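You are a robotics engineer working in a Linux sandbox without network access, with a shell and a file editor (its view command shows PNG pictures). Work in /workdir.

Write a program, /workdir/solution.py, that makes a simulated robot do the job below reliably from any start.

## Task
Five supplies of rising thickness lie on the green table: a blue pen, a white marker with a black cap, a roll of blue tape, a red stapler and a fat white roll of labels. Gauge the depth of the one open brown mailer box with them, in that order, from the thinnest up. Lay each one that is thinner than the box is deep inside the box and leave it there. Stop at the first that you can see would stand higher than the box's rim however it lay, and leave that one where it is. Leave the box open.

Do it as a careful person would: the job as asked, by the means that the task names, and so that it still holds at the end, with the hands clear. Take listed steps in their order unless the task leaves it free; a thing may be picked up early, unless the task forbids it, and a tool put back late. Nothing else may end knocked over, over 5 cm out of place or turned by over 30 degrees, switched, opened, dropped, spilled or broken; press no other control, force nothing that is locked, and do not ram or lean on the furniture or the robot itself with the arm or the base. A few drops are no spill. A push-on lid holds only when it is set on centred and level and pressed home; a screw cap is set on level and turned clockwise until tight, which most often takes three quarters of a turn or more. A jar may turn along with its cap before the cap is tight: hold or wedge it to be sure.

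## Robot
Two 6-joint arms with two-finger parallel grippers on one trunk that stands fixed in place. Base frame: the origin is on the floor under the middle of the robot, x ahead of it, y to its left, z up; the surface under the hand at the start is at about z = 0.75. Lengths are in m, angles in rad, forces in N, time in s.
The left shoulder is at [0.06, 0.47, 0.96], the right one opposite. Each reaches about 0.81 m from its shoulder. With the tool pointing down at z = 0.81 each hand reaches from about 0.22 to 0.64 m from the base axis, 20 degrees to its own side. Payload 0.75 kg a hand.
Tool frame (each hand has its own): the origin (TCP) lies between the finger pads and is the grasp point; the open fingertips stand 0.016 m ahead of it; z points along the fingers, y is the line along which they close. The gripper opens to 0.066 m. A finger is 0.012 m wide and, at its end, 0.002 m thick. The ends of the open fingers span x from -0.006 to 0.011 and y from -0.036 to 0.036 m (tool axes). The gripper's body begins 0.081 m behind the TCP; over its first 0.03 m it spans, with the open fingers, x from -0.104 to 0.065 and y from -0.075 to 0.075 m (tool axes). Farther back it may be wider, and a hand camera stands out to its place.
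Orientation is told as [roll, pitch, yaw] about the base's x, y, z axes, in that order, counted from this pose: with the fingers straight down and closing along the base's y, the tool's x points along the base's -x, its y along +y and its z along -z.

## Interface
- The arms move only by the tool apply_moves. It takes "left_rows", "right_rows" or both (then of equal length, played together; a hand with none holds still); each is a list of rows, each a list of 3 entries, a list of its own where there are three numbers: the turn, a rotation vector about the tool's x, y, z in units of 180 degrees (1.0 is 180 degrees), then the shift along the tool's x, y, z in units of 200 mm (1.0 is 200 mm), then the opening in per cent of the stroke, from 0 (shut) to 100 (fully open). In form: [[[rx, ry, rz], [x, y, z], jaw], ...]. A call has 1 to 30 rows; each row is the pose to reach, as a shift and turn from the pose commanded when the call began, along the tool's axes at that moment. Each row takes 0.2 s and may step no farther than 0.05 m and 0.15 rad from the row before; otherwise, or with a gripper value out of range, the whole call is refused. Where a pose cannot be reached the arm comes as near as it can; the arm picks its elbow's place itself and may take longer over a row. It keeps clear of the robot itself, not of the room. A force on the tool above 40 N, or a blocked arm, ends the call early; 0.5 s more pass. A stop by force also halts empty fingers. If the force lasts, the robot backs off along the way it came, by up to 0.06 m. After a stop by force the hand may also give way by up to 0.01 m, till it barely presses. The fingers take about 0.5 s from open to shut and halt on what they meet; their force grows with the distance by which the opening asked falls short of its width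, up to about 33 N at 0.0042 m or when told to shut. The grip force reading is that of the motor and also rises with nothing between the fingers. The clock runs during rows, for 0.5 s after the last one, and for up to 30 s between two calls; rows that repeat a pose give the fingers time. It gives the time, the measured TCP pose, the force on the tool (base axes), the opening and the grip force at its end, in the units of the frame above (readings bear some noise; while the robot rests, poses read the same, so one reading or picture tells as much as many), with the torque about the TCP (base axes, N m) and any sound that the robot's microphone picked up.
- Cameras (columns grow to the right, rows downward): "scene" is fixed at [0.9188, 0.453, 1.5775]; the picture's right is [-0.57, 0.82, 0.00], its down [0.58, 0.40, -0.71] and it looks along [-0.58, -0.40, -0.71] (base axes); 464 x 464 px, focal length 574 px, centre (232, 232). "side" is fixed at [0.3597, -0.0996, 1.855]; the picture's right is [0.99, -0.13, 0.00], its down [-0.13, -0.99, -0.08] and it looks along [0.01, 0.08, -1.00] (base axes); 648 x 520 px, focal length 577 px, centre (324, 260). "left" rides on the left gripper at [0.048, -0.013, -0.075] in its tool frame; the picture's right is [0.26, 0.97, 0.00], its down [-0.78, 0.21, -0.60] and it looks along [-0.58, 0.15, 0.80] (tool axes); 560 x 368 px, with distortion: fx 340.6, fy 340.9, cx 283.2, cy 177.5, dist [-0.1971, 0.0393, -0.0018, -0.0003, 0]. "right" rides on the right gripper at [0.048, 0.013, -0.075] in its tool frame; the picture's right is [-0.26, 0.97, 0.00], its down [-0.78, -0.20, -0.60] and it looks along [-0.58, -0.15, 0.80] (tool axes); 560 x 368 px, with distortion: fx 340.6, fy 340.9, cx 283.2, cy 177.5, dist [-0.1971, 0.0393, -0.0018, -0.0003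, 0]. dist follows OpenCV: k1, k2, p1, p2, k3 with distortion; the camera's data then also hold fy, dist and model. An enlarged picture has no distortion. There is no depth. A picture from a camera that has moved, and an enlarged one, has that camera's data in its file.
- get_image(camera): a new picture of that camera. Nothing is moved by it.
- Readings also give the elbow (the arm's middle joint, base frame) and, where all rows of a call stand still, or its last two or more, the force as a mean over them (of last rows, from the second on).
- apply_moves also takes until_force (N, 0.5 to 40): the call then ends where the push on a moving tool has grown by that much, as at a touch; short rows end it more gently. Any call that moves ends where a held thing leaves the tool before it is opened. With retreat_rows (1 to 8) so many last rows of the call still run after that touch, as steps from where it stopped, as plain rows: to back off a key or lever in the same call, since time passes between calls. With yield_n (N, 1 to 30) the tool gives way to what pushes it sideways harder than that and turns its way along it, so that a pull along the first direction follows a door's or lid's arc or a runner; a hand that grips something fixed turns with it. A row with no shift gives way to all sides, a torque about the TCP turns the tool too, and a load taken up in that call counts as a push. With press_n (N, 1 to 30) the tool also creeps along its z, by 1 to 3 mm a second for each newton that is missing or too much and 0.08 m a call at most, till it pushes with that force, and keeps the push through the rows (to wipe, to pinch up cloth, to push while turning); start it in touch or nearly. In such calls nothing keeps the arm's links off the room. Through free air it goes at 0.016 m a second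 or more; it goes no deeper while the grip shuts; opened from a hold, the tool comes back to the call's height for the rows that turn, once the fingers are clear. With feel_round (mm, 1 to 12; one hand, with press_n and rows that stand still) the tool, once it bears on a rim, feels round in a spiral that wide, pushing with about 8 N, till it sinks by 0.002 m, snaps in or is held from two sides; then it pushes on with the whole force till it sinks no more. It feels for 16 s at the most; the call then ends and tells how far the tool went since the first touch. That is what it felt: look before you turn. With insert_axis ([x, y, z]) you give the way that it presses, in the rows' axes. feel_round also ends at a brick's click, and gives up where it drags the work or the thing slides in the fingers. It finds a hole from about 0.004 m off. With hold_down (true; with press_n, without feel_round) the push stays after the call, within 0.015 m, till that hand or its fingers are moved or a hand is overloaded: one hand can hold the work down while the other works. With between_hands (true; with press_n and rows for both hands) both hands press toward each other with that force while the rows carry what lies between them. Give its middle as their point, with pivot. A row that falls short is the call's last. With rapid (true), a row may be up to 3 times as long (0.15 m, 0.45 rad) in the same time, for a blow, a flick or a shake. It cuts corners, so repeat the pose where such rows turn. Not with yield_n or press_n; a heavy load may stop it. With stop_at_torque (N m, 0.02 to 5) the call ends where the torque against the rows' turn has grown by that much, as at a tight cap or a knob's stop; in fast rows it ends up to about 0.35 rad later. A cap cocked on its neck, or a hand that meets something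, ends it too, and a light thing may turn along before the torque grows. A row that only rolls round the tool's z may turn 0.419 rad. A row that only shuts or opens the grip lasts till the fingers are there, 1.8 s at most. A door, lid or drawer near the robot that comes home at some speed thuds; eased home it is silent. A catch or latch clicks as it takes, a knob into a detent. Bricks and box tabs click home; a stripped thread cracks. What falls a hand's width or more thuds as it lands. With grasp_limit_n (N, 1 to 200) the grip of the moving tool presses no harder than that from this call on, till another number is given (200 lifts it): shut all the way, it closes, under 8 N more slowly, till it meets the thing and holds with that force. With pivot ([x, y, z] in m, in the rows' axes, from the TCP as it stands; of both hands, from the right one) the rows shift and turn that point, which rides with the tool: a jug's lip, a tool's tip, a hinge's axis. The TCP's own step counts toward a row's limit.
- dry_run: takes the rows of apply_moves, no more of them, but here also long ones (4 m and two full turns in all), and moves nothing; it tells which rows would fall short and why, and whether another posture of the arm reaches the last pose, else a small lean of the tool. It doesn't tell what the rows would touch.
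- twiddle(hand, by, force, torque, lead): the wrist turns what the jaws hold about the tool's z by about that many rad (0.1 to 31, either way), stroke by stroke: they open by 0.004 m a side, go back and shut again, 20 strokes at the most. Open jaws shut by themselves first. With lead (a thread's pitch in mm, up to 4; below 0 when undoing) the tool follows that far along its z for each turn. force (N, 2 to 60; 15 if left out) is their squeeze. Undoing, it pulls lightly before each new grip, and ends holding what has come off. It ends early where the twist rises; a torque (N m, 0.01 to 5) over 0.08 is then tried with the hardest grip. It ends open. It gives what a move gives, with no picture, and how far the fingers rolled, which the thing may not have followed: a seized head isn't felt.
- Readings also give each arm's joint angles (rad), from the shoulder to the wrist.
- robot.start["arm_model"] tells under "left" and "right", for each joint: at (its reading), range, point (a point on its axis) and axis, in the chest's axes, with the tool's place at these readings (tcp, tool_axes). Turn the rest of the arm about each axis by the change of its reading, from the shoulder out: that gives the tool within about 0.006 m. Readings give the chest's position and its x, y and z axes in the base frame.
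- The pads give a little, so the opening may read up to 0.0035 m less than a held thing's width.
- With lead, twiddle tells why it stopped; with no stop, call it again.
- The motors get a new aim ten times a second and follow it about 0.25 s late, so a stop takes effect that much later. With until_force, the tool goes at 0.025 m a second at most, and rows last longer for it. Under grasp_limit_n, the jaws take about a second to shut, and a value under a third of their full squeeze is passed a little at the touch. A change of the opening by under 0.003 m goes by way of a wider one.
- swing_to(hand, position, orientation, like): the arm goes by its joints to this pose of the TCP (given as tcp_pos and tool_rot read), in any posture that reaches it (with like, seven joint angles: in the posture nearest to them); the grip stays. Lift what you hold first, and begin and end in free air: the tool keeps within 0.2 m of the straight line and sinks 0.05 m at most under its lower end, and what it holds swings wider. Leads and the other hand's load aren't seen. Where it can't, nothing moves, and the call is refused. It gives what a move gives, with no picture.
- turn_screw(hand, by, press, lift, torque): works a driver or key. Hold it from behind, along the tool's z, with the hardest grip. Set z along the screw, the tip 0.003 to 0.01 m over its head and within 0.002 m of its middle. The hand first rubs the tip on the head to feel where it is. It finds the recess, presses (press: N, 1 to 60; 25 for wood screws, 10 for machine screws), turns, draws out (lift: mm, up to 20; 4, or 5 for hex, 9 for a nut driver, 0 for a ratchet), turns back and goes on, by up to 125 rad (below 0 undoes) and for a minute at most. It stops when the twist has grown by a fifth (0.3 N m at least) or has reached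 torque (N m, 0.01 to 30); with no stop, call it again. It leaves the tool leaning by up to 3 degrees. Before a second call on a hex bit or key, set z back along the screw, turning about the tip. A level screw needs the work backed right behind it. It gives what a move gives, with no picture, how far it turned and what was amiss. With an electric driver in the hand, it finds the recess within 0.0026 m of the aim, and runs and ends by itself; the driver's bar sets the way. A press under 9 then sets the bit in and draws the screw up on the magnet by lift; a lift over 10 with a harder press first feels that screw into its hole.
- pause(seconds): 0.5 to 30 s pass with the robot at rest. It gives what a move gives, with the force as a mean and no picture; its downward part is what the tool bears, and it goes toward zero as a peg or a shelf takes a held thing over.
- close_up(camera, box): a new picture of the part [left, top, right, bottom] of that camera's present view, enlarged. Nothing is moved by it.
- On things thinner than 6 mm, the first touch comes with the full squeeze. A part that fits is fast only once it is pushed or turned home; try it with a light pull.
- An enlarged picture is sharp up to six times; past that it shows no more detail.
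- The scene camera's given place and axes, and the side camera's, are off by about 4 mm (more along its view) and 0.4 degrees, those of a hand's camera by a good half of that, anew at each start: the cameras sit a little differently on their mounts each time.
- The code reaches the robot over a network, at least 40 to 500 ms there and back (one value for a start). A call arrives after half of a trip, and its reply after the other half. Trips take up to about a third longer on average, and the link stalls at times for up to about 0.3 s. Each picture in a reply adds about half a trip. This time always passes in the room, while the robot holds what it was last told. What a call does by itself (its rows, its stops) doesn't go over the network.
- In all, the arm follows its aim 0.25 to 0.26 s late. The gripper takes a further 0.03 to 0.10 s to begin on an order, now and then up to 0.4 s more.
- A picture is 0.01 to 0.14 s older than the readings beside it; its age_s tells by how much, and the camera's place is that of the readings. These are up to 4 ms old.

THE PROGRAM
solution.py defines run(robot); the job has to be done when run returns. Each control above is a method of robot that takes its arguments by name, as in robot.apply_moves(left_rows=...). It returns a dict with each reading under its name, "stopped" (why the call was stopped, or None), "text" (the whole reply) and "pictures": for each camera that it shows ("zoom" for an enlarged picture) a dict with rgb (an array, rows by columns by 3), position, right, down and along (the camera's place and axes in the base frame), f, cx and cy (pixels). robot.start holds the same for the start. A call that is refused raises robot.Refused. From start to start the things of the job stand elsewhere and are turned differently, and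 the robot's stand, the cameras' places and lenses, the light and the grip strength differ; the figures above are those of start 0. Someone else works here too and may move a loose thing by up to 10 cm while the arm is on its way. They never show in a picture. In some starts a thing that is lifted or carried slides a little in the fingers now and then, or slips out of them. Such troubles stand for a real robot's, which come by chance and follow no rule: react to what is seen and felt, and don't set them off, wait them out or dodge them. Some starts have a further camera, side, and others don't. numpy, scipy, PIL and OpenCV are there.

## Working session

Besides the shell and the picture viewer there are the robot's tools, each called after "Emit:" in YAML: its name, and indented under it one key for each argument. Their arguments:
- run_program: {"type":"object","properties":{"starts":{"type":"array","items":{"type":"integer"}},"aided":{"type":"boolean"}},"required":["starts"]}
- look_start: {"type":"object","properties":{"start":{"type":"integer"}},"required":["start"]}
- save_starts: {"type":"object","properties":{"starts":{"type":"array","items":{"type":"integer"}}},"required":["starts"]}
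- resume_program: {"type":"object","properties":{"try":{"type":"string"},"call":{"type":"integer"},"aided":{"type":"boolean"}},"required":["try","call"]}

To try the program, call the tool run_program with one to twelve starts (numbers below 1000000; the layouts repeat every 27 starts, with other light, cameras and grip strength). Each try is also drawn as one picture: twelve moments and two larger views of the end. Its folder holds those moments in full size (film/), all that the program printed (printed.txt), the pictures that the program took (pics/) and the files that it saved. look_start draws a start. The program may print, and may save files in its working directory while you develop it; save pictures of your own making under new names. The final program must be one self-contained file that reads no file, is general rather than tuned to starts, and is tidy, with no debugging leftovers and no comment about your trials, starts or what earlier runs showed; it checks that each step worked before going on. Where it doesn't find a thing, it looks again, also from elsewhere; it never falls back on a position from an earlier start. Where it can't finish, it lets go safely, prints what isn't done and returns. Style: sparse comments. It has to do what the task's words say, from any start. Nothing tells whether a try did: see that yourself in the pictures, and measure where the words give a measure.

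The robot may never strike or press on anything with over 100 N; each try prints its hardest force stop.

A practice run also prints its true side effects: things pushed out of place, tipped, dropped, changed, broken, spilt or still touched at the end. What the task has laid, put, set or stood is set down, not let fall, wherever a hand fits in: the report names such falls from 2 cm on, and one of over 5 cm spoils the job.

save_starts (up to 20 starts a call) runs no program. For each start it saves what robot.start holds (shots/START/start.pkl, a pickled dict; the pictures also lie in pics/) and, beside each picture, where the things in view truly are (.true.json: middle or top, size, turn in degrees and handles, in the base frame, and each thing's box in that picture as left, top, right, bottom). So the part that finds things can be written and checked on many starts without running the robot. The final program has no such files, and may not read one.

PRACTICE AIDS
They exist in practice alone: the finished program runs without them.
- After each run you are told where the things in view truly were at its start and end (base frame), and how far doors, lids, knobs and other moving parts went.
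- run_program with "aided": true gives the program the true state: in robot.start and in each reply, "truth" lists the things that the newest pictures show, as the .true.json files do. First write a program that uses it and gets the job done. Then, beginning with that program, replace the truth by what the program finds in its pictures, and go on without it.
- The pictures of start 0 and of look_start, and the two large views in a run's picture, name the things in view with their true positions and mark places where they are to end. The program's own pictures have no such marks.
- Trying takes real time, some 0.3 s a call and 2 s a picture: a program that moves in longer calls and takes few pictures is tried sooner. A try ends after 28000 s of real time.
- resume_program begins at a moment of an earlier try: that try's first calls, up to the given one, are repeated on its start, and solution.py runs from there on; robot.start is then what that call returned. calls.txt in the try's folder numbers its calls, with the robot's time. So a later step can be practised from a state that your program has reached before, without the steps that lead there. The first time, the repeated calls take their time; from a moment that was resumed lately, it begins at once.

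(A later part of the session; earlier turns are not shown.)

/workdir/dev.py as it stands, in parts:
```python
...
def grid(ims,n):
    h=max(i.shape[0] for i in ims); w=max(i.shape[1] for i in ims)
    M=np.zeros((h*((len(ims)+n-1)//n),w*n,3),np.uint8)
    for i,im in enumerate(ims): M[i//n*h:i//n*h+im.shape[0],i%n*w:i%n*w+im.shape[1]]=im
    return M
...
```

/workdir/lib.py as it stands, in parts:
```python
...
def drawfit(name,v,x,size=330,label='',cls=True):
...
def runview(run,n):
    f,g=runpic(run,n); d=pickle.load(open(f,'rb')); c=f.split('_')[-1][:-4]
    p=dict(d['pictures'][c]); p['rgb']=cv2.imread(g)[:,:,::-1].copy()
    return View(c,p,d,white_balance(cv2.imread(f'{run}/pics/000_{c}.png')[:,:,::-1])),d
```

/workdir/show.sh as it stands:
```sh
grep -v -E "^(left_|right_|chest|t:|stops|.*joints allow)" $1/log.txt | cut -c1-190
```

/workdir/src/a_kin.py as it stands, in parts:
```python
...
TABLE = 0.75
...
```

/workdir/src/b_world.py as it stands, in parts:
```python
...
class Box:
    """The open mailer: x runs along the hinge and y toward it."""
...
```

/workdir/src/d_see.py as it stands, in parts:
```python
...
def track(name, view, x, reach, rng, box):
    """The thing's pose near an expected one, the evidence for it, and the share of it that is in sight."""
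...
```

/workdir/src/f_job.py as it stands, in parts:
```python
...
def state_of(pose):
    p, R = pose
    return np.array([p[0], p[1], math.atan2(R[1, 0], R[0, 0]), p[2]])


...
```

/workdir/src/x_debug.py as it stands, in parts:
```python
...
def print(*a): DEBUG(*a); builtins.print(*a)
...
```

```bash
cd /workdir; sh show.sh runs/022_start3 | sed -n '/===== stapler/,$p' | grep -v "lower" | grep -E "stapler|TEXT|STOP|relax|width" | cut -c1-170 | sed -n 1,50p;  grep -B3 -A3 "^STOP" runs/022_start3/log.txt | grep -E "^go|TEXT" | cut -c1-150
```

```text
===== stapler
   TEXT 206 stopped in row 25 (left hand): the force on the tool passed its limit at 40 N (the readings are from after the stop); the commanded pose is now the measured o
STOP t: 445.8
  spot stapler [ 0.308 -0.218  9.181  0.75 ] 1.11 | err [4. 6.] -179 tilt 0 z [0.75, 0.782]
   plan stapler [-0.861 -0.407 -0.063  0.422  0.017 -0.36   0.     0.001 -0.105  0.014 -0.681 -0.6    0.098] 7.96
  follow stapler [-30.5  13.3  -4.6   8.5] 0.25 0.63 | err [-27.  19.] 176 tilt 0 z [0.75, 0.782]
Trying again: the stapler has moved.
  spot stapler [ 0.308 -0.218  9.184  0.75 ] 1.0 | err [4. 6.] -179 tilt 0 z [0.75, 0.782]
   plan stapler [-0.861 -1.    -0.063  0.422  0.025 -0.424  0.     0.002 -0.104  0.016 -0.652 -0.579  0.1  ] 8.16
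  follow stapler [-27.5  10.7  -2.    9.9] 0.22 0.56 | err [-23.  16.] 179 tilt 0 z [0.75, 0.782]
   relaxed [-0.3  0.9 -4.8] [0.0, -1.2, -0.7]
  width 0.0 short -4.0
Trying again: the fingers did not get the stapler.
  spot stapler [ 0.401 -0.261  5.979  0.75 ] 0.65 | err [9. 3.] -0 tilt 0 z [0.75, 0.782]
   plan stapler [-0.861  1.    -0.063  0.422  0.023 -0.398  0.     0.055 -0.103  0.016 -0.639 -0.6    0.09 ] 9.34
   relay stapler [-0.426  0.    -0.227 -0.588 -0.016 -0.785  0.    -0.    -0.013 -0.079  1.592  0.     0.   ] 1.02
  follow stapler [-26.7 -30.5  -3.6  -4.3] 0.46 0.93 | err [-18. -27.] -4 tilt 0 z [0.75, 0.782]
Trying again: the stapler has moved.
  spot stapler [ 0.401 -0.261  5.981  0.75 ] 0.72 | err [9. 3.] -0 tilt 0 z [0.75, 0.782]
   plan stapler [-0.861  1.    -0.063  0.422  0.014 -0.382  0.    -0.016 -0.105  0.015 -0.664 -0.6    0.097] 9.32
   relay stapler [-0.714  0.    -0.85  -0.128 -0.017 -0.785  0.    -0.    -0.03  -0.052  1.654  0.     0.   ] 1.06
  follow stapler [-22.8 -32.3  -0.9  -6.5] 0.52 0.93 | err [-14. -29.] -1 tilt 0 z [0.75, 0.782]
Trying again: the stapler has moved.
  spot stapler [ 0.4   -0.26   5.984  0.75 ] 0.73 | err [8. 4.] -0 tilt 0 z [0.75, 0.782]
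   plan stapler [-0.861  1.    -0.063  0.422  0.018 -0.394  0.    -0.028 -0.104  0.015 -0.659 -0.596  0.099] 9.29
   relay stapler [-0.079  0.    -0.343 -0.196 -0.016 -0.785  0.    -0.    -0.034 -0.09   1.742  0.     0.   ] 1.01
  follow stapler [-24.5 -31.4  -2.3  -4.8] 0.49 0.93 | err [-16. -28.] -2 tilt 0 z [0.75, 0.782]
Trying again: the stapler has moved.
  spot stapler [ 0.401 -0.261  5.984  0.75 ] 0.73 | err [9. 3.] -0 tilt 0 z [0.75, 0.782]
   plan stapler [-0.861  1.    -0.063  0.422  0.021 -0.394  0.     0.018 -0.104  0.016 -0.65  -0.6    0.1  ] 9.26
   relay stapler [-0.274  0.    -0.555 -0.109 -0.017 -0.784  0.     0.    -0.05  -0.076 -1.099  0.     0.   ] 1.04
  follow stapler [-20.5 -33.2  -1.7  -6.5] 0.52 0.93 | err [-12. -30.] -2 tilt 0 z [0.75, 0.782]
Trying again: the stapler has moved.
  spot stapler [ 0.401 -0.261  5.982  0.75 ] 0.74 | err [9. 3.] -0 tilt 0 z [0.75, 0.782]
   plan stapler [-0.861  1.    -0.063  0.422  0.021 -0.394  0.     0.018 -0.104  0.016 -0.65  -0.6    0.1  ] 9.26
   relay stapler [-0.88   0.    -0.212 -0.833 -0.017 -0.783  0.    -0.    -0.039 -0.168  1.56   0.     0.   ] 1.03
  follow stapler [-24.8 -30.9  -2.1  -4.7] 0.48 0.93 | err [-16. -28.] -2 tilt 0 z [0.75, 0.782]
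Trying again: the stapler has moved.
  spot stapler [ 0.4   -0.26   5.982  0.75 ] 0.72 | err [8. 4.] -0 tilt 0 z [0.75, 0.782]
   plan stapler [-0.861  1.    -0.063  0.422  0.021 -0.394  0.     0.018 -0.104  0.016 -0.65  -0.6    0.1  ] 9.26
   relay stapler [-0.406  0.    -0.217 -0.779 -0.016 -0.784  0.    -0.    -0.051 -0.149 -1.424  0.     0.   ] 1.0
  follow stapler [-42.5 -24.   -3.8  -2.8] 0.52 0.85 | err [-34. -20.] -4 tilt 0 z [0.75, 0.782]
Trying again: the stapler has moved.
  spot stapler [ 0.401 -0.261  5.981  0.75 ] 0.7 | err [9. 3.] -0 tilt 0 z [0.75, 0.782]
   plan stapler [-0.861  1.    -0.063  0.422  0.021 -0.394  0.     0.018 -0.104  0.016 -0.65  -0.6    0.1  ] 9.26
   relay stapler [-0.861  0.    -0.552 -0.484 -0.016 -0.785  0.    -0.    -0.004 -0.051  1.815  0.     0.   ] 1.0
  follow stapler [-22.3 -32.7  -1.6  -6. ] 0.48 0.93 | err [-14. -29.] -2 tilt 0 z [0.75, 0.782]
Trying again: the stapler has moved.
  spot stapler [ 0.401 -0.261  5.982  0.75 ] 0.73 | err [9. 3.] -0 tilt 0 z [0.75, 0.782]
   plan stapler [-0.861  1.    -0.063  0.422  0.021 -0.394  0.     0.018 -0.104  0.016 -0.65  -0.6    0.1  ] 9.27
go right room [ 7. 35. 30. 37.] ends [18.  8.] len 276 s e [1.09 0.65]
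   TEXT 60 stopped in row 5 (right hand): the force on the tool passed its limit at 40 N (the readings are from after the stop); the commanded pose is
   TEXT 62 stopped in row 20 (right hand): the force on the tool passed its limit at 40 N (the readings are from after the stop); the commanded pose i
go right room [   6.   90.   41. 1012.] ends [  6. 101.] len 1203 s e [-0.24  2.14]
   TEXT 75 stopped in row 6 (right hand): the force on the tool passed its limit at 40 N (the readings are from after the stop); the commanded pose is
go left room [ 8. 41. 18. 27.] ends [23.  8.] len 372 s e [1.09 0.65]
   TEXT 141 stopped in row 18 (left hand): the force on the tool passed its limit at 40 N (the readings are from after the stop); the commanded pose i
   TEXT 143 stopped in row 4 (left hand): the force on the tool passed its limit at 40 N (the readings are from after the stop); the commanded pose is
   TEXT 145 stopped in row 10 (left hand): the force on the tool passed its limit at 40 N (the readings are from after the stop); the commanded pose i
go left room [   8.   85.   53. 1012.] ends [ 8. 98.] len 1197 s e [-0.24  2.14]
   TEXT 157 stopped in row 10 (left hand): the force on the tool passed its limit at 40 N (the readings are from after the stop); the commanded pose i
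   TEXT 159 stopped in row 17 (left hand): the force on the tool passed its limit at 40 N (the readings are from after the stop); the commanded pose i
go left room [11. 37. 55. 55.] ends [86. 11.] len 636 s e [1.02 0.63]
   TEXT 183 stopped in row 14 (left hand): the force on the tool passed its limit at 40 N (the readings are from after the stop); the commanded pose i
go left room [ 8. 27. 53. 40.] ends [11.  8.] len 300 s e [1.1  0.71]
   TEXT 189 stopped in row 17 (left hand): the force on the tool passed its limit at 40 N (the readings are from after the stop); the commanded pose i
   TEXT 191 stopped in row 4 (left hand): the force on the tool passed its limit at 40 N (the readings are from after the stop); the commanded pose is
go left room [  10.   80.   65. 1012.] ends [10. 98.] len 1248 s e [-0.24  2.14]
   TEXT 206 stopped in row 25 (left hand): the force on the tool passed its limit at 40 N (the readings are from after the stop); the commanded pose i
```

View /workdir/runs/022_start3/film.png

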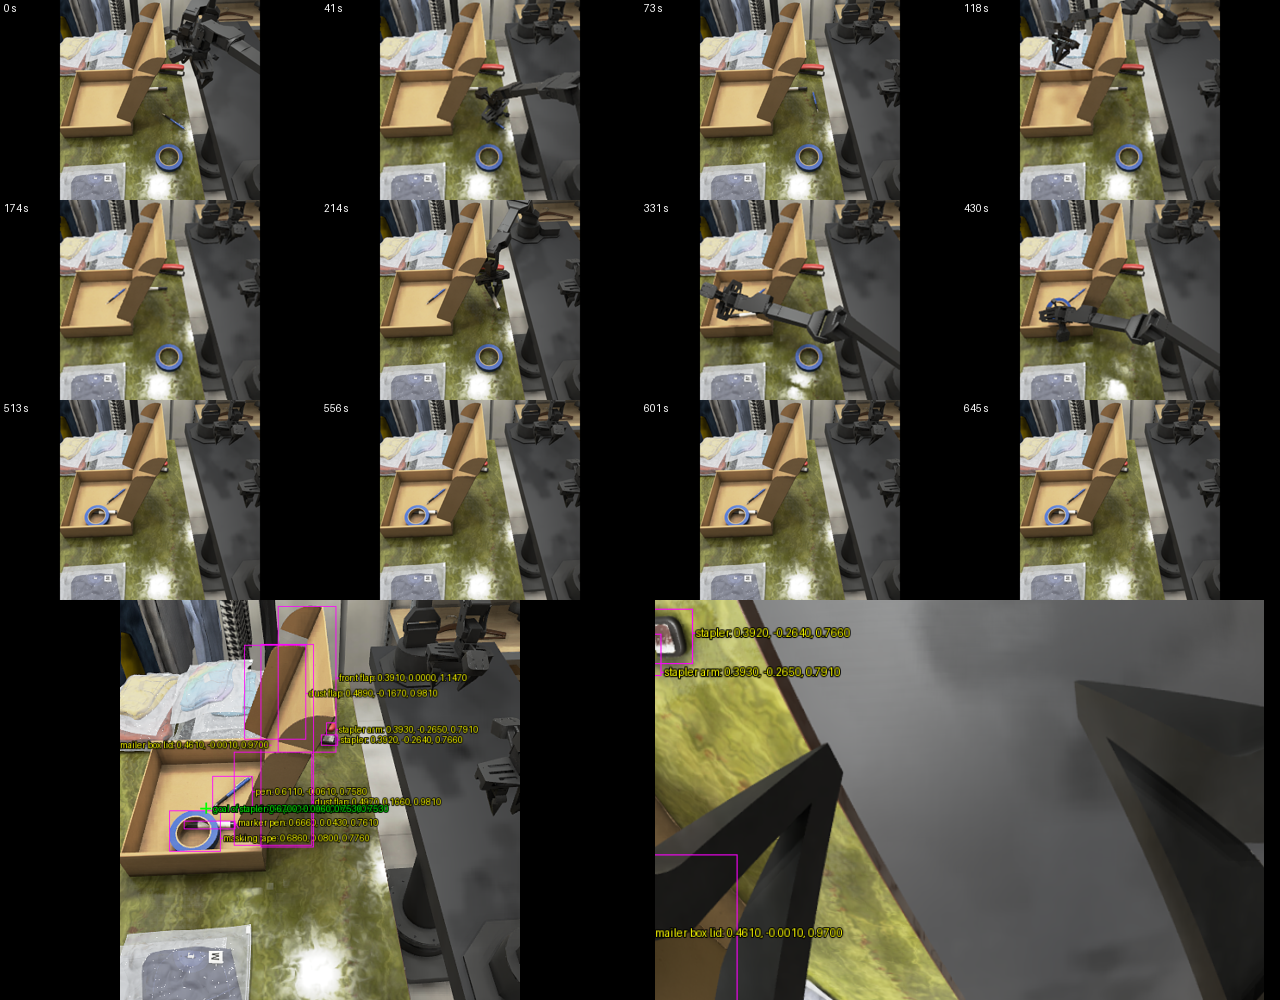

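```bash
cd /workdir && cat v_pics.py; sed -n '1,/===== stapler/p' runs/017_start3/log.txt | grep -c "^STOP"; grep -E "follow|\[[0-9]+ (left|right)" runs/022_start3/log.txt | grep -B1 follow | grep -v "^--" | paste - - | cut -c1-170 | head -20
```

```text
from lib import *
ims=[]
for a in sys.argv[1:]:
    run,n=a.split(':'); f,g=runpic('runs/'+run,int(n)); im=cv2.imread(g); im=cv2.resize(im,(460,int(460*im.shape[0]/im.shape[1])),interpolation=cv2.INTER_AREA); cv2.putText(im,a,(4,14),0,.5,(255,0,255),1); ims.append(im)
cv2.imwrite('v/c2.png',grid(ims,3))
7
      [8 left t=31 cpu=17]	  follow pen [-4.5 -6.8 -2.2 -0.6] 0.71 0.71 | err [0. 1.] -2 tilt 0 z [0.75, 0.76]
      [37 left t=65 cpu=20]	  follow pen [-1.5 -1.4  0.1 -3.5] 0.74 0.75 | err [-6.  0.] -2 tilt 0 z [0.75, 0.76]
      [43 right t=83 cpu=27]	  follow pen [-12.7  -7.  -10.    0.1] 0.17 0.21 | err [-10.  -1.] -10 tilt 0 z [0.75, 0.76]
      [74 right t=145 cpu=33]	  follow pen [-0.1  0.  -8.5 -3. ] 0.0 0.0 | err [14. -2.] -13 tilt 18 z [0.751, 0.764]
      [86 right t=190 cpu=47]	  follow marker [ -7.9 -13.6  -1.6   5. ] 0.59 0.65 | err [ -4. -10.] -4 tilt 0 z [0.75, 0.768]
      [115 right t=227 cpu=50]	  follow marker [-6.7  8.1 -5.1  1.1] 0.32 0.71 | err [-4. -1.] -6 tilt 0 z [0.75, 0.768]
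      [121 left t=244 cpu=57]	  follow marker [-2.8 -7.5 -3.3  1.8] 0.44 0.47 | err [1. 1.] -3 tilt 0 z [0.75, 0.768]
      [156 left t=322 cpu=65]	  follow marker [ 14.3 -18.6   1.   -2. ] 0.24 0.29 | err [15.  4.] -4 tilt 18 z [0.75, 0.773]
      [169 left t=369 cpu=75]	  follow tape [-3.8 -5.5  0.  -1.9] 0.67 0.68 | err [1. 1.] 0 tilt 0 z [0.75, 0.775]
      [205 left t=436 cpu=80]	  follow tape [ 1.3 14.7 -0.   7.9] 0.66 0.77 | err [6. 2.] 0 tilt 11 z [0.749, 0.803]
      [214 right t=469 cpu=88]	  follow stapler [-30.5  13.3  -4.6   8.5] 0.25 0.63 | err [-27.  19.] 176 tilt 0 z [0.75, 0.782]
      [219 right t=481 cpu=91]	  follow stapler [-27.5  10.7  -2.    9.9] 0.22 0.56 | err [-23.  16.] 179 tilt 0 z [0.75, 0.782]
      [235 right t=508 cpu=96]	  follow stapler [-26.7 -30.5  -3.6  -4.3] 0.46 0.93 | err [-18. -27.] -4 tilt 0 z [0.75, 0.782]
      [240 right t=522 cpu=101]	  follow stapler [-22.8 -32.3  -0.9  -6.5] 0.52 0.93 | err [-14. -29.] -1 tilt 0 z [0.75, 0.782]
      [245 right t=536 cpu=106]	  follow stapler [-24.5 -31.4  -2.3  -4.8] 0.49 0.93 | err [-16. -28.] -2 tilt 0 z [0.75, 0.782]
      [250 right t=551 cpu=111]	  follow stapler [-20.5 -33.2  -1.7  -6.5] 0.52 0.93 | err [-12. -30.] -2 tilt 0 z [0.75, 0.782]
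      [255 right t=566 cpu=117]	  follow stapler [-24.8 -30.9  -2.1  -4.7] 0.48 0.93 | err [-16. -28.] -2 tilt 0 z [0.75, 0.782]
      [260 right t=581 cpu=122]	  follow stapler [-42.5 -24.   -3.8  -2.8] 0.52 0.85 | err [-34. -20.] -4 tilt 0 z [0.75, 0.782]
      [265 right t=596 cpu=127]	  follow stapler [-22.3 -32.7  -1.6  -6. ] 0.48 0.93 | err [-14. -29.] -2 tilt 0 z [0.75, 0.782]
      [270 right t=610 cpu=132]	  follow stapler [-23.9 -31.9  -2.6  -5.9] 0.51 0.93 | err [-15. -28.] -3 tilt 0 z [0.75, 0.782]
```

```bash
cd /workdir && sh show.sh runs/022_start9 | grep -v -E "lower|spot|in hand|\[[0-9]+ (side|scene)" | cut -c1-160 | head -90
```

```text
box [ 0.681 -0.016] [ 95.4 113. ] 0.0793 0.53 True | err [ -4. -12.] 0.4 lid 114.4
The box is 79 mm deep: it takes the pen, marker, tape, stapler.
===== pen
go left room [  -8.  125.   91. 1012.] ends [ -8. 119.] len 426 s e [-0.24  2.14]
go right room [  -0.  127.   79. 1012.] ends [-0. 91.] len 564 s e [-0.24  2.14]
box [ 0.682 -0.017] [ 95.5 113. ] 0.0792 0.56 False | err [ -3. -13.] 0.5 lid 114.4
   plan stapler [ 0.405  0.007  0.628  0.942  0.007 -0.405  0.    -0.024  0.118  0.012 -2.618 -0.6    0.088] 9.51
   plan tape [-0.22   0.884 -0.845  0.599  0.     0.532  1.462 -0.076 -0.134  0.01   2.664  0.34   0.502] 12.25
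   plan marker [ 0.746  0.139 -0.781  0.     0.045 -0.062  0.     0.087  0.086  0.057 -2.665 -0.788 -0.185] 12.88
   plan pen [-0.385  0.42  -0.826  0.     0.05   0.034  0.     0.2   -0.126  0.023  5.08  -0.791  0.465] 13.07
   plan stapler [ 0.405  1.     0.628  0.942  0.008 -0.412  0.    -0.068  0.118  0.011 -2.609 -0.6    0.1  ] 9.63
   plan tape [-0.507  0.377 -0.965  0.797  0.     0.39  -0.406  0.017 -0.135  0.007  2.685  0.449  0.541] 13.91
   plan marker [ 0.746  1.    -0.781  0.     0.045 -0.102  0.     0.109  0.087  0.054 -2.666 -0.771 -0.172] 12.81
   plan pen [-0.385  1.    -0.826  0.     0.05   0.034  0.     0.2   -0.126  0.023  5.08  -0.791  0.465] 13.07
   relay pen [ 0.462  0.     0.487  0.     0.     0.022  0.    -0.    -0.056  0.059 -1.534  0.     0.   ] 0.0
go left room [  45.   40.   71. 1012.] ends [119.  72.] len 618 s e [0.62 1.55]
      [8 left t=31 cpu=17]
  follow pen [  8.5  24.1 -21.7   1.6] -0.08 0.18 | err [-39.  58.] -18 tilt 57 z [0.746, 0.762]
Trying again: the pen is not where it was seen.
go left room [  56.   83.   70. 1012.] ends [ 56. 119.] len 594 s e [-0.24  2.14]
box [ 0.681 -0.017] [ 95.5 113. ] 0.0792 0.56 False | err [ -4. -13.] 0.5 lid 114.4
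   plan stapler [ 0.414  0.498  0.464  0.39   0.009 -0.417  0.     0.026  0.119  0.011 -2.6   -0.6    0.097] 9.82
   plan tape [-0.507  1.    -0.965  0.797  0.     0.339  0.279  0.12  -0.136  0.007  2.655  0.512  0.515] 13.81
   plan marker [ 0.05   0.951  0.574  0.    -0.045  0.057  0.    -0.13   0.087  0.057  0.496  0.784  0.195] 12.67
   plan pen [-0.385  1.    -0.826  0.     0.05   0.214  0.     0.159 -0.128  0.033  4.969 -0.8    0.492] 12.89
   relay pen [ 0.867  0.     0.605  0.    -0.    -0.002  0.    -0.    -0.05   0.084 -1.585  0.     0.   ] 0.0
go left room [  43.   40.   70. 1012.] ends [119.  43.] len 747 s e [0.82 1.17]
      [14 left t=47 cpu=25]
  follow pen [ 0.1 -3.6  2.1  1. ] 0.86 0.86 | err [-7. -9.] 1 tilt 54 z [0.746, 0.762]
   relaxed [ 2.9 -1.3  6. ] [-8.3, 12.1, -1.3]
  width 0.009 short 3.5
      [24 left t=56 cpu=26]
  lay at [ 0.31   0.084 -1.585  0.75 ] sink 0.0
go left room [41. 37. 70. 35.] ends [42. 50.] len 618 s e [0.48 1.55]
box [ 0.682 -0.017] [ 95.5 113. ] 0.0792 0.56 False | err [ -3. -13.] 0.5 lid 114.4
      [30 left t=69 cpu=29]
  swing 0.02 0.77 planned slope 0.0 | err [-7. -8.] 1 tilt 22 z [0.836, 0.861]
go left room [ 50.  33.  83. 133.] ends [50. 69.] len 78 s e [0.6  1.61]
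   relaxed [2.8 0.4 6.4] [0.2, -1.4, -0.5]
      [38 left t=76 cpu=29]
  before release 0.009 | err [-8. -9.] 1 tilt 19 z [0.748, 0.761]
      [41 left t=79 cpu=29]
  follow pen [ 1.5  1.9 -0.7 -2. ] 0.85 0.86 | err [-6. -7.] 1 tilt 18 z [0.748, 0.761]
go left room [  47.   28.   85. 1012.] ends [ 70. 119.] len 642 s e [-0.24  2.14]
box [ 0.682 -0.017] [ 95.5 113. ] 0.079 0.56 False | err [ -3. -13.] 0.5 lid 114.4
   plan stapler [ 0.414  1.     0.464  0.39   0.009 -0.417  0.     0.026  0.119  0.011 -2.6   -0.6    0.097] 9.91
   plan tape [-0.507  1.    -0.965  0.797  0.     0.339  0.73   0.139 -0.136  0.007  2.66   0.514  0.531] 13.81
   plan marker [ 0.05   1.     0.574  0.    -0.045  0.057  0.    -0.13   0.087  0.057  0.496  0.784  0.195] 12.7
   plan pen [-0.385 -1.    -0.826  0.     0.05   0.087  0.    -0.03  -0.126  0.025  5.046 -0.798  0.496] 11.89
go right room [  46.   40.   70. 1012.] ends [91. 72.] len 801 s e [0.88 1.04]
      [48 right t=100 cpu=36]
  follow pen [ 4.1  8.2  6.2 -1.6] 0.21 0.21 | err [-1.  2.] 5 tilt 18 z [0.748, 0.761]
   relaxed [-1.3 -1.9 -1.5] [2.3, 4.6, -0.5]
  width 0.0079 short -1.5
      [59 right t=113 cpu=36]
  lay at [ 0.673 -0.107 -0.024  0.753] sink 0.044
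go right room [19. 37.  8. 20.] ends [67. 19.] len 1521 s e [1.09 0.4 ]
box [ 0.681 -0.011] [ 95.2 113. ] 0.0792 0.52 False | err [-4. -7.] 0.2 lid 114.4
      [70 right t=162 cpu=42]
  swing 0.29 0.23 planned slope -0.8 | err [13.  4.] 9 tilt 70 z [0.847, 0.948]
go right room [11. 39.  9. 34.] ends [19. 11.] len 369 s e [1.1 0.6]
   relaxed [-3.7  0.  -9.8] [23.3, 9.9, -2.5]
      [79 right t=182 cpu=43]
  before release 0.0079 | err [11.  5.] 11 tilt 70 z [0.752, 0.852]
      [82 right t=185 cpu=43]
  follow pen [-4.3 -8.8 -2.2 -4. ] 0.13 0.14 | err [-4. -3.] 9 tilt 54 z [0.749, 0.765]
===== marker
go right room [  10.   82.   44. 1012.] ends [10. 91.] len 1212 s e [-0.24  2.14]
box [ 0.682 -0.017] [ 95.4 113. ] 0.079 0.56 False | err [ -3. -13.] 0.4 lid 114.4
   plan stapler [ 0.414  1.     0.464  0.39   0.009 -0.417  0.     0.026  0.119  0.011 -2.6   -0.6    0.097] 9.97
   plan tape [-0.507  1.    -0.965  0.797  0.     0.339  0.73   0.139 -0.136  0.007  2.66   0.514  0.531] 13.82
   plan marker [ 0.05   1.     0.574  0.    -0.044  0.057  0.     0.036  0.088  0.056  0.508  0.778  0.201] 12.73
   relay marker [-0.251  0.    -0.279  0.     0.01   0.412  0.     0.    -0.055  0.063 -1.458  0.     0.   ] 0.12
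go right room [  44.   41.   90. 1012.] ends [91. 44.] len 597 s e [0.62 1.58]
      [90 right t=228 cpu=57]
  follow marker [ 9.9 20.2  6.1  3.9] 0.48 0.62 | err [ 6. 12.] 5 tilt 0 z [0.75, 0.768]
   relaxed [2.7 2.3 3. ] [-5.8, -10.8, 0.0]
  width 0.0155 short 3.1
      [101 right t=237 cpu=57]
  lay at [ 0.301  0.099 -1.458  0.75 ] sink 0.0
go right room [38. 14. 71. 46.] ends [51. 61.] len 540 s e [0.63 1.34]
box [ 0.682 -0.017] [ 95.5 113. ] 0.0792 0.54 False | err [ -3. -13.] 0.5 lid 114.4
      [107 right t=250 cpu=60]
  swing -0.33 0.22 planned slope 0.0 | err [-9. 51.] 5 tilt 6 z [0.85, 0.882]
go right room [ 61.  33.  77. 112.] ends [61. 62.] len 141 s e [0.86 1.16]
   relaxed [ 0.6  5.  -4.5] [2.4, 4.9, -1.7]
      [119 right t=261 cpu=60]
  before release 0.0155 | err [-8.  5.] 5 tilt 2 z [0.75, 0.772]
      [122 right t=264 cpu=60]
  follow marker [ 5.   0.8 -3.1  0.3] 0.54 0.62 | err [-3.  6.] 2 tilt 0 z [0.75, 0.768]
```

```bash
cd /workdir && sh show.sh runs/022_start9 | grep -v -E "lower|in hand|\[[0-9]+ (side|scene)" | cut -c1-160 | sed -n '/===== marker/,$p' | grep -v -E "spot (pen|labels|stapler|marker)|plan (stapler)" | sed -n 22,110p
```

```text
  before release 0.0155 | err [-8.  5.] 5 tilt 2 z [0.75, 0.772]
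      [122 right t=264 cpu=60]
  follow marker [ 5.   0.8 -3.1  0.3] 0.54 0.62 | err [-3.  6.] 2 tilt 0 z [0.75, 0.768]
go right room [  47.   20.   72. 1012.] ends [59. 91.] len 777 s e [-0.24  2.14]
box [ 0.682 -0.017] [ 95.5 113. ] 0.0788 0.54 False | err [ -3. -13.] 0.5 lid 114.4
  spot tape [0.291 0.348 0.    0.75 ] 1.78 | err [-6. -5.] 0 tilt 0 z [0.75, 0.775]
   plan tape [-0.507  1.    -0.965  0.797  0.     0.339  0.73   0.139 -0.136  0.007  2.66   0.514  0.531] 13.91
   plan marker [ 0.05  -1.     0.574  0.    -0.045  0.05   0.    -0.022  0.09   0.055  0.538  0.775  0.201] 11.67
go left room [  46.   40.   85. 1012.] ends [119.  70.] len 600 s e [0.49 1.76]
      [129 left t=286 cpu=68]
  follow marker [-1.6 -0.9  2.1 -0.6] 0.24 0.44 | err [-6. -6.] 0 tilt 0 z [0.75, 0.768]
   relaxed [-1.2 -0.9  1.6] [-4.0, 4.8, 0.8]
  width 0.0157 short 1.4
      [139 left t=295 cpu=68]
  lay at [0.629 0.037 2.398 0.753] sink 0.044
go left room [ 8. 41. 29. 40.] ends [69.  8.] len 975 s e [1.08 0.5 ]
box [ 0.681 -0.017] [ 95.5 113. ] 0.0793 0.51 False | err [ -4. -13.] 0.5 lid 114.5
      [149 left t=339 cpu=74]
  swing -0.65 0.08 planned slope 0.78 | err [ 18. -14.] -1 tilt 48 z [0.792, 0.905]
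go left room [ 1. 42. 29. 38.] ends [8. 2.] len 324 s e [1.13 0.54]
   relaxed [-2.4 -0.4 -3.3] [-14.3, 7.0, -2.3]
      [155 left t=357 cpu=74]
  before release 0.0156 | err [ 20. -15.] 3 tilt 38 z [0.75, 0.847]
      [158 left t=360 cpu=74]
  follow marker [-0. -0.  4. -3.] 0.0 0.0 | err [14. -9.] 7 tilt 18 z [0.75, 0.773]
go left room [   3.   94.   26. 1012.] ends [  3. 119.] len 1218 s e [-0.24  2.14]
box [ 0.677 -0.013] [ 95.1 175. ] 0.0815 0.57 True | err [ -5. -12.] -0.9 lid 175.0
  spot tape [0.291 0.348 0.    0.75 ] 1.78 | err [-6. -5.] 0 tilt 0 z [0.75, 0.775]
===== tape
box [ 0.677 -0.013] [ 95.1 174.6] 0.0813 0.57 False | err [ -5. -12.] -0.9 lid 175.0
  spot tape [0.291 0.348 0.    0.75 ] 1.78 | err [-6. -5.] 0 tilt 0 z [0.75, 0.775]
   plan tape [-0.881  0.019 -0.804 -0.431  0.     0.376  1.728 -0.12  -0.114  0.024 -3.562  0.217  0.594] 5.9
   relay tape [ 0.526  0.    -0.526 -0.447  0.     0.518 -1.062 -0.013 -0.09   0.219  0.887  0.     0.   ] 82.54
go left room [  41.   41.  106. 1012.] ends [69. 67.] len 660 s e [0.4  2.01]
      [169 left t=411 cpu=90]
  follow tape [ 2.6 -3.1  0.  -5.2] 0.54 0.56 | err [-3. -9.] 0 tilt 0 z [0.75, 0.775]
   relaxed [ 5.2 -2.6 -1.8] [-7.2, 4.0, -0.5]
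  width 0.0184 short -3.0
      [180 left t=420 cpu=90]
  lay at [0.29  0.17  0.887 0.75 ] sink 0.0
go left room [17. 36. 98. 81.] ends [62. 17.] len 303 s e [0.17 2.15]
box [ 0.677 -0.013] [ 95.1 174.6] 0.0816 0.57 False | err [ -5. -12.] -0.9 lid 175.0
      [185 left t=426 cpu=91]
  swing 0.36 0.13 planned slope 0.0 | err [-33. -42.] 0 tilt 5 z [0.836, 0.873]
go left room [17. 27. 98. 70.] ends [17. 31.] len 270 s e [0.35 2.21]
   relaxed [ 4.7 -3.7  7.5] [0.0, 1.2, -3.0]
      [193 left t=437 cpu=93]
  before release 0.0167 | err [4. 6.] 0 tilt 3 z [0.749, 0.781]
      [196 left t=440 cpu=93]
  follow tape [ 3.4 -6.2  0.   1.1] 0.37 0.38 | err [ 8. -0.] 0 tilt 0 z [0.75, 0.775]
go left room [  42.   30.  103. 1012.] ends [42. 70.] len 666 s e [-0.24  2.14]
box [ 0.677 -0.013] [ 95.  175.2] 0.0816 0.57 False | err [ -5. -12.] -1.0 lid 175.0
  spot tape [0.278 0.159 0.    0.75 ] 1.47 | err [-8. -5.] 0 tilt 0 z [0.75, 0.775]
   plan tape [-0.858  0.654 -0.496 -0.84   0.    -0.29  -0.262 -0.2   -0.057  0.066 -1.737 -0.107  0.6  ] 5.84
   relay tape [ 0.484  0.    -0.275  0.722  0.     0.65   0.848 -0.076 -0.101  0.208  0.856  0.     0.   ] 42.64
go left room [  40.   40.  107. 1012.] ends [69. 40.] len 684 s e [0.3  2.26]
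      [201 left t=461 cpu=104]
  follow tape [15.9  4.7  0.   2.1] 0.47 0.48 | err [ 8. -1.] 0 tilt 0 z [0.75, 0.775]
   relaxed [ 3.8 -2.7 -2.5] [2.0, -0.7, -2.0]
  width 0.0181 short -2.6
      [212 left t=471 cpu=104]
  lay at [0.273 0.153 0.856 0.75 ] sink 0.0
go left room [16. 38. 94. 78.] ends [21. 16.] len 234 s e [0.21 2.13]
box [ 0.677 -0.013] [ 95.  174.4] 0.0813 0.57 False | err [ -5. -12.] -1.0 lid 175.0
      [217 left t=477 cpu=106]
  swing 0.05 0.19 planned slope 0.0 | err [-48. -59.] 0 tilt 5 z [0.843, 0.877]
go left room [16. 33. 92. 55.] ends [16. 31.] len 297 s e [0.38 2.2 ]
   relaxed [ 3.5 -3.7  0.2] [0.5, 0.2, -4.0]
      [227 left t=489 cpu=108]
  before release 0.0176 | err [5. 3.] 0 tilt 1 z [0.75, 0.776]
      [230 left t=492 cpu=108]
  follow tape [ 3.5 -4.2 -0.   0.9] 0.33 0.33 | err [ 9. -1.] 0 tilt 0 z [0.75, 0.775]
go left room [  33.   23.  106. 1012.] ends [33. 70.] len 708 s e [-0.24  2.14]
box [ 0.677 -0.013] [ 95.  174.7] 0.0813 0.57 False | err [ -5. -12.] -1.0 lid 175.0
  spot tape [0.259 0.144 0.    0.75 ] 1.36 | err [-9. -6.] 0 tilt 0 z [0.75, 0.775]
   plan tape [-0.858  1.    -0.496 -0.84   0.    -0.324  1.14  -0.129 -0.058  0.067 -1.739 -0.07   0.595] 5.84
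   relay tape [ 0.666  0.    -0.56   0.227  0.     0.65   0.698 -0.185 -0.106  0.211  0.856  0.     0.   ] 44.16
go left room [  38.   45.  109. 1012.] ends [69. 38.] len 681 s e [0.3  2.27]
      [235 left t=514 cpu=119]
  follow tape [17.8  4.9  0.   1.8] 0.51 0.54 | err [ 9. -1.] 0 tilt 0 z [0.75, 0.775]
   relaxed [ 3.1 -0.8 -0.3] [-7.4, 3.5, -0.8]
  width 0.017 short -0.9
      [245 left t=523 cpu=119]
  lay at [0.268 0.156 0.856 0.75 ] sink 0.0
go left room [ 2. 43. 96. 55.] ends [ 2. 15.] len 255 s e [0.2  2.15]
box [ 0.677 -0.013] [ 95.1 174.6] 0.0812 0.57 False | err [ -5. -12.] -0.9 lid 175.0
      [250 left t=529 cpu=121]
  swing 0.26 0.2 planned slope 0.0 | err [-41. -56.] 0 tilt 7 z [0.832, 0.872]
go left room [15. 35. 95. 55.] ends [15. 27.] len 300 s e [0.37 2.23]
```

```bash
cd /workdir && python v_pics.py 022_start3:214 022_start3:219 022_start3:235 022_start3:260 022_start3:74 022_start3:156
```

```text
(no output)
```

View /workdir/v/c2.png

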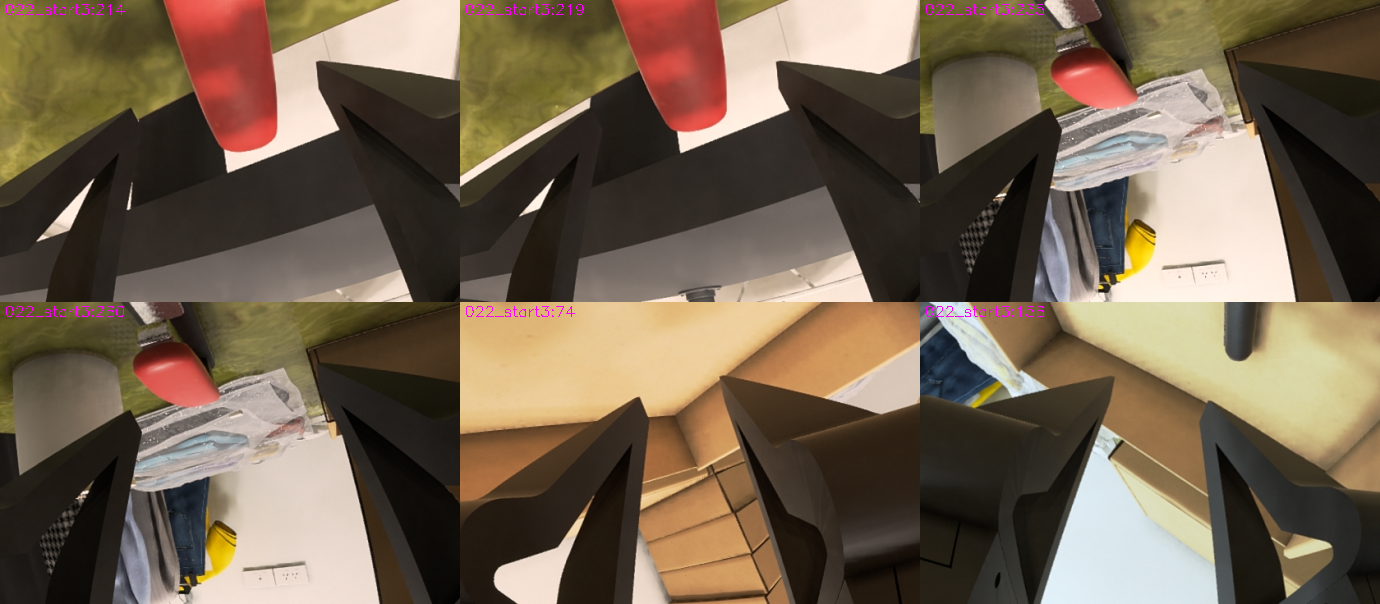

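View /workdir/runs/022_start9/film.png

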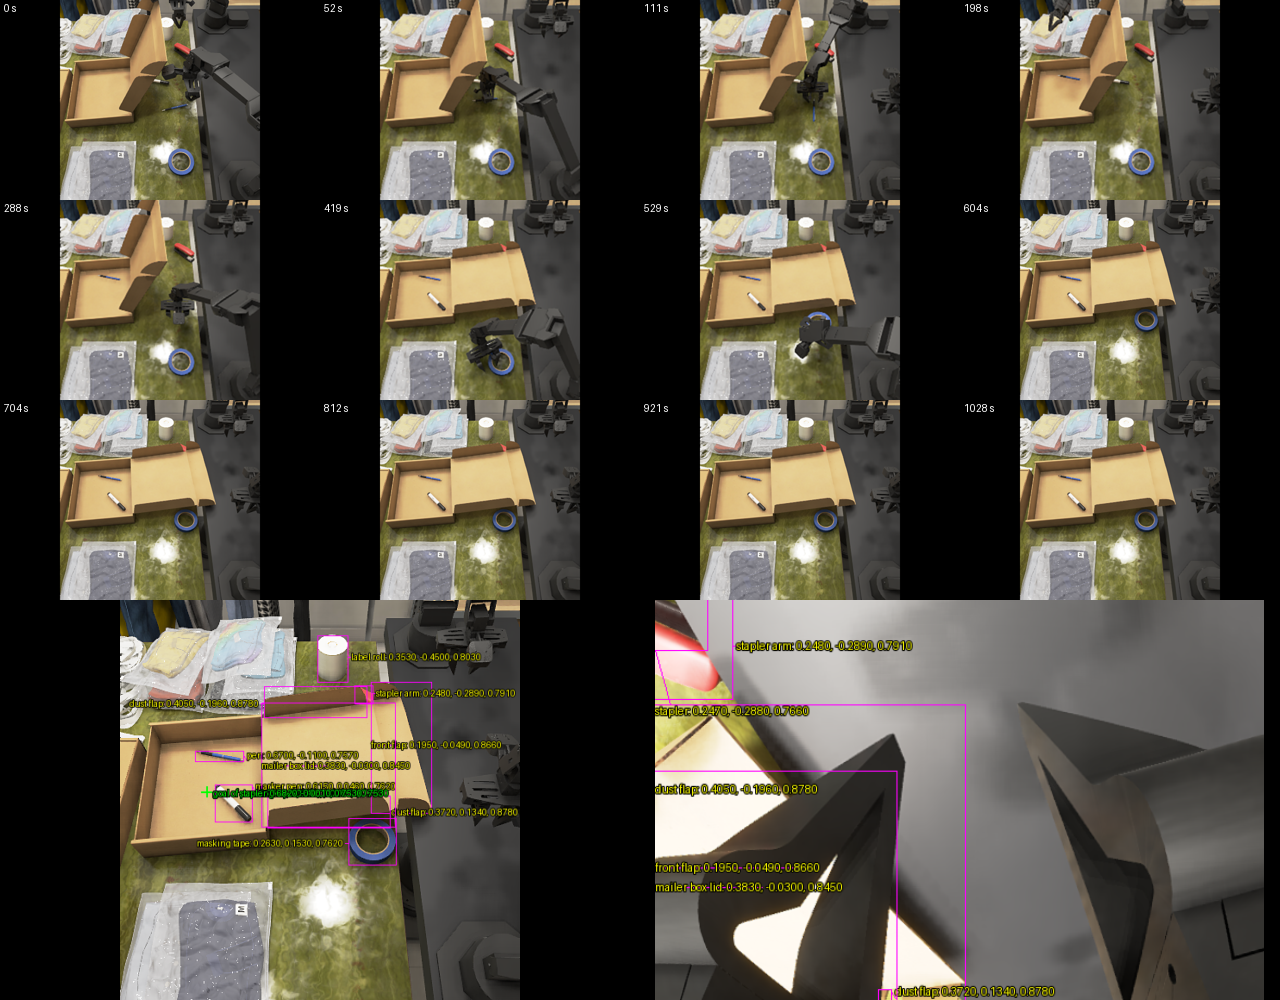

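```bash
cd /workdir && cat > v_st.py <<'EOF'
from lib import *
rng=np.random.default_rng(0); ims=[]
for a in sys.argv[1:]:
    run,n=a.split(':'); v,d=runview('runs/'+run,int(n)); t=d['all']['stapler']; box=Box(*d['box'])
    x0=state_of(d['things']['stapler']); xt=np.array([*t['centre'][:2],math.radians(t['yaw']),TABLE])
    ims+=drawfit('stapler',v,xt,label='truth',cls=False,size=300)
    for f in (0,math.pi):
        x,sc,sh=track('stapler',v,x0+(0,0,f,0),0.035,rng,box)
        print(a,f,np.round((x-xt)*(1000,1000,57.3,1000)),round(sc,2),round(sh,2),'eye',v.eye,v.axes[:,2])
        ims+=drawfit('stapler',v,x,label=f'{sc:.2f}',cls=False,size=300)
cv2.imwrite('v/c2.png',grid(ims,6))
EOF
python v_st.py 022_start3:214 022_start3:219 022_start3:235 022_start3:260
```

```text
022_start3:214 0 [-31.  19. 178.   6.] 0.24 0.63 eye [ 0.363 -0.243  0.902] [-0.754  0.35  -0.556]
022_start3:214 3.141592653589793 [-10.  14. 357.   5.] 0.26 0.52 eye [ 0.363 -0.243  0.902] [-0.754  0.35  -0.556]
022_start3:219 0 [-31.  21. 177.   6.] 0.23 0.56 eye [ 0.357 -0.243  0.9  ] [-0.789  0.357 -0.499]
022_start3:219 3.141592653589793 [ -7.  13. 355.   7.] 0.23 0.44 eye [ 0.357 -0.243  0.9  ] [-0.789  0.357 -0.499]
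022_start3:235 0 [ -4. -34.  -3.  -7.] 0.46 0.96 eye [ 0.216 -0.184  0.866] [ 0.885 -0.435 -0.163]
022_start3:235 3.141592653589793 [  4. -28. 192.  -2.] 0.12 0.92 eye [ 0.216 -0.184  0.866] [ 0.885 -0.435 -0.163]
022_start3:260 0 [-16. -28.  -3.  -5.] 0.49 0.93 eye [ 0.217 -0.187  0.869] [ 0.885 -0.436 -0.164]
022_start3:260 3.141592653589793 [  3. -29. 189.  -1.] 0.13 0.96 eye [ 0.217 -0.187  0.869] [ 0.885 -0.436 -0.164]
```

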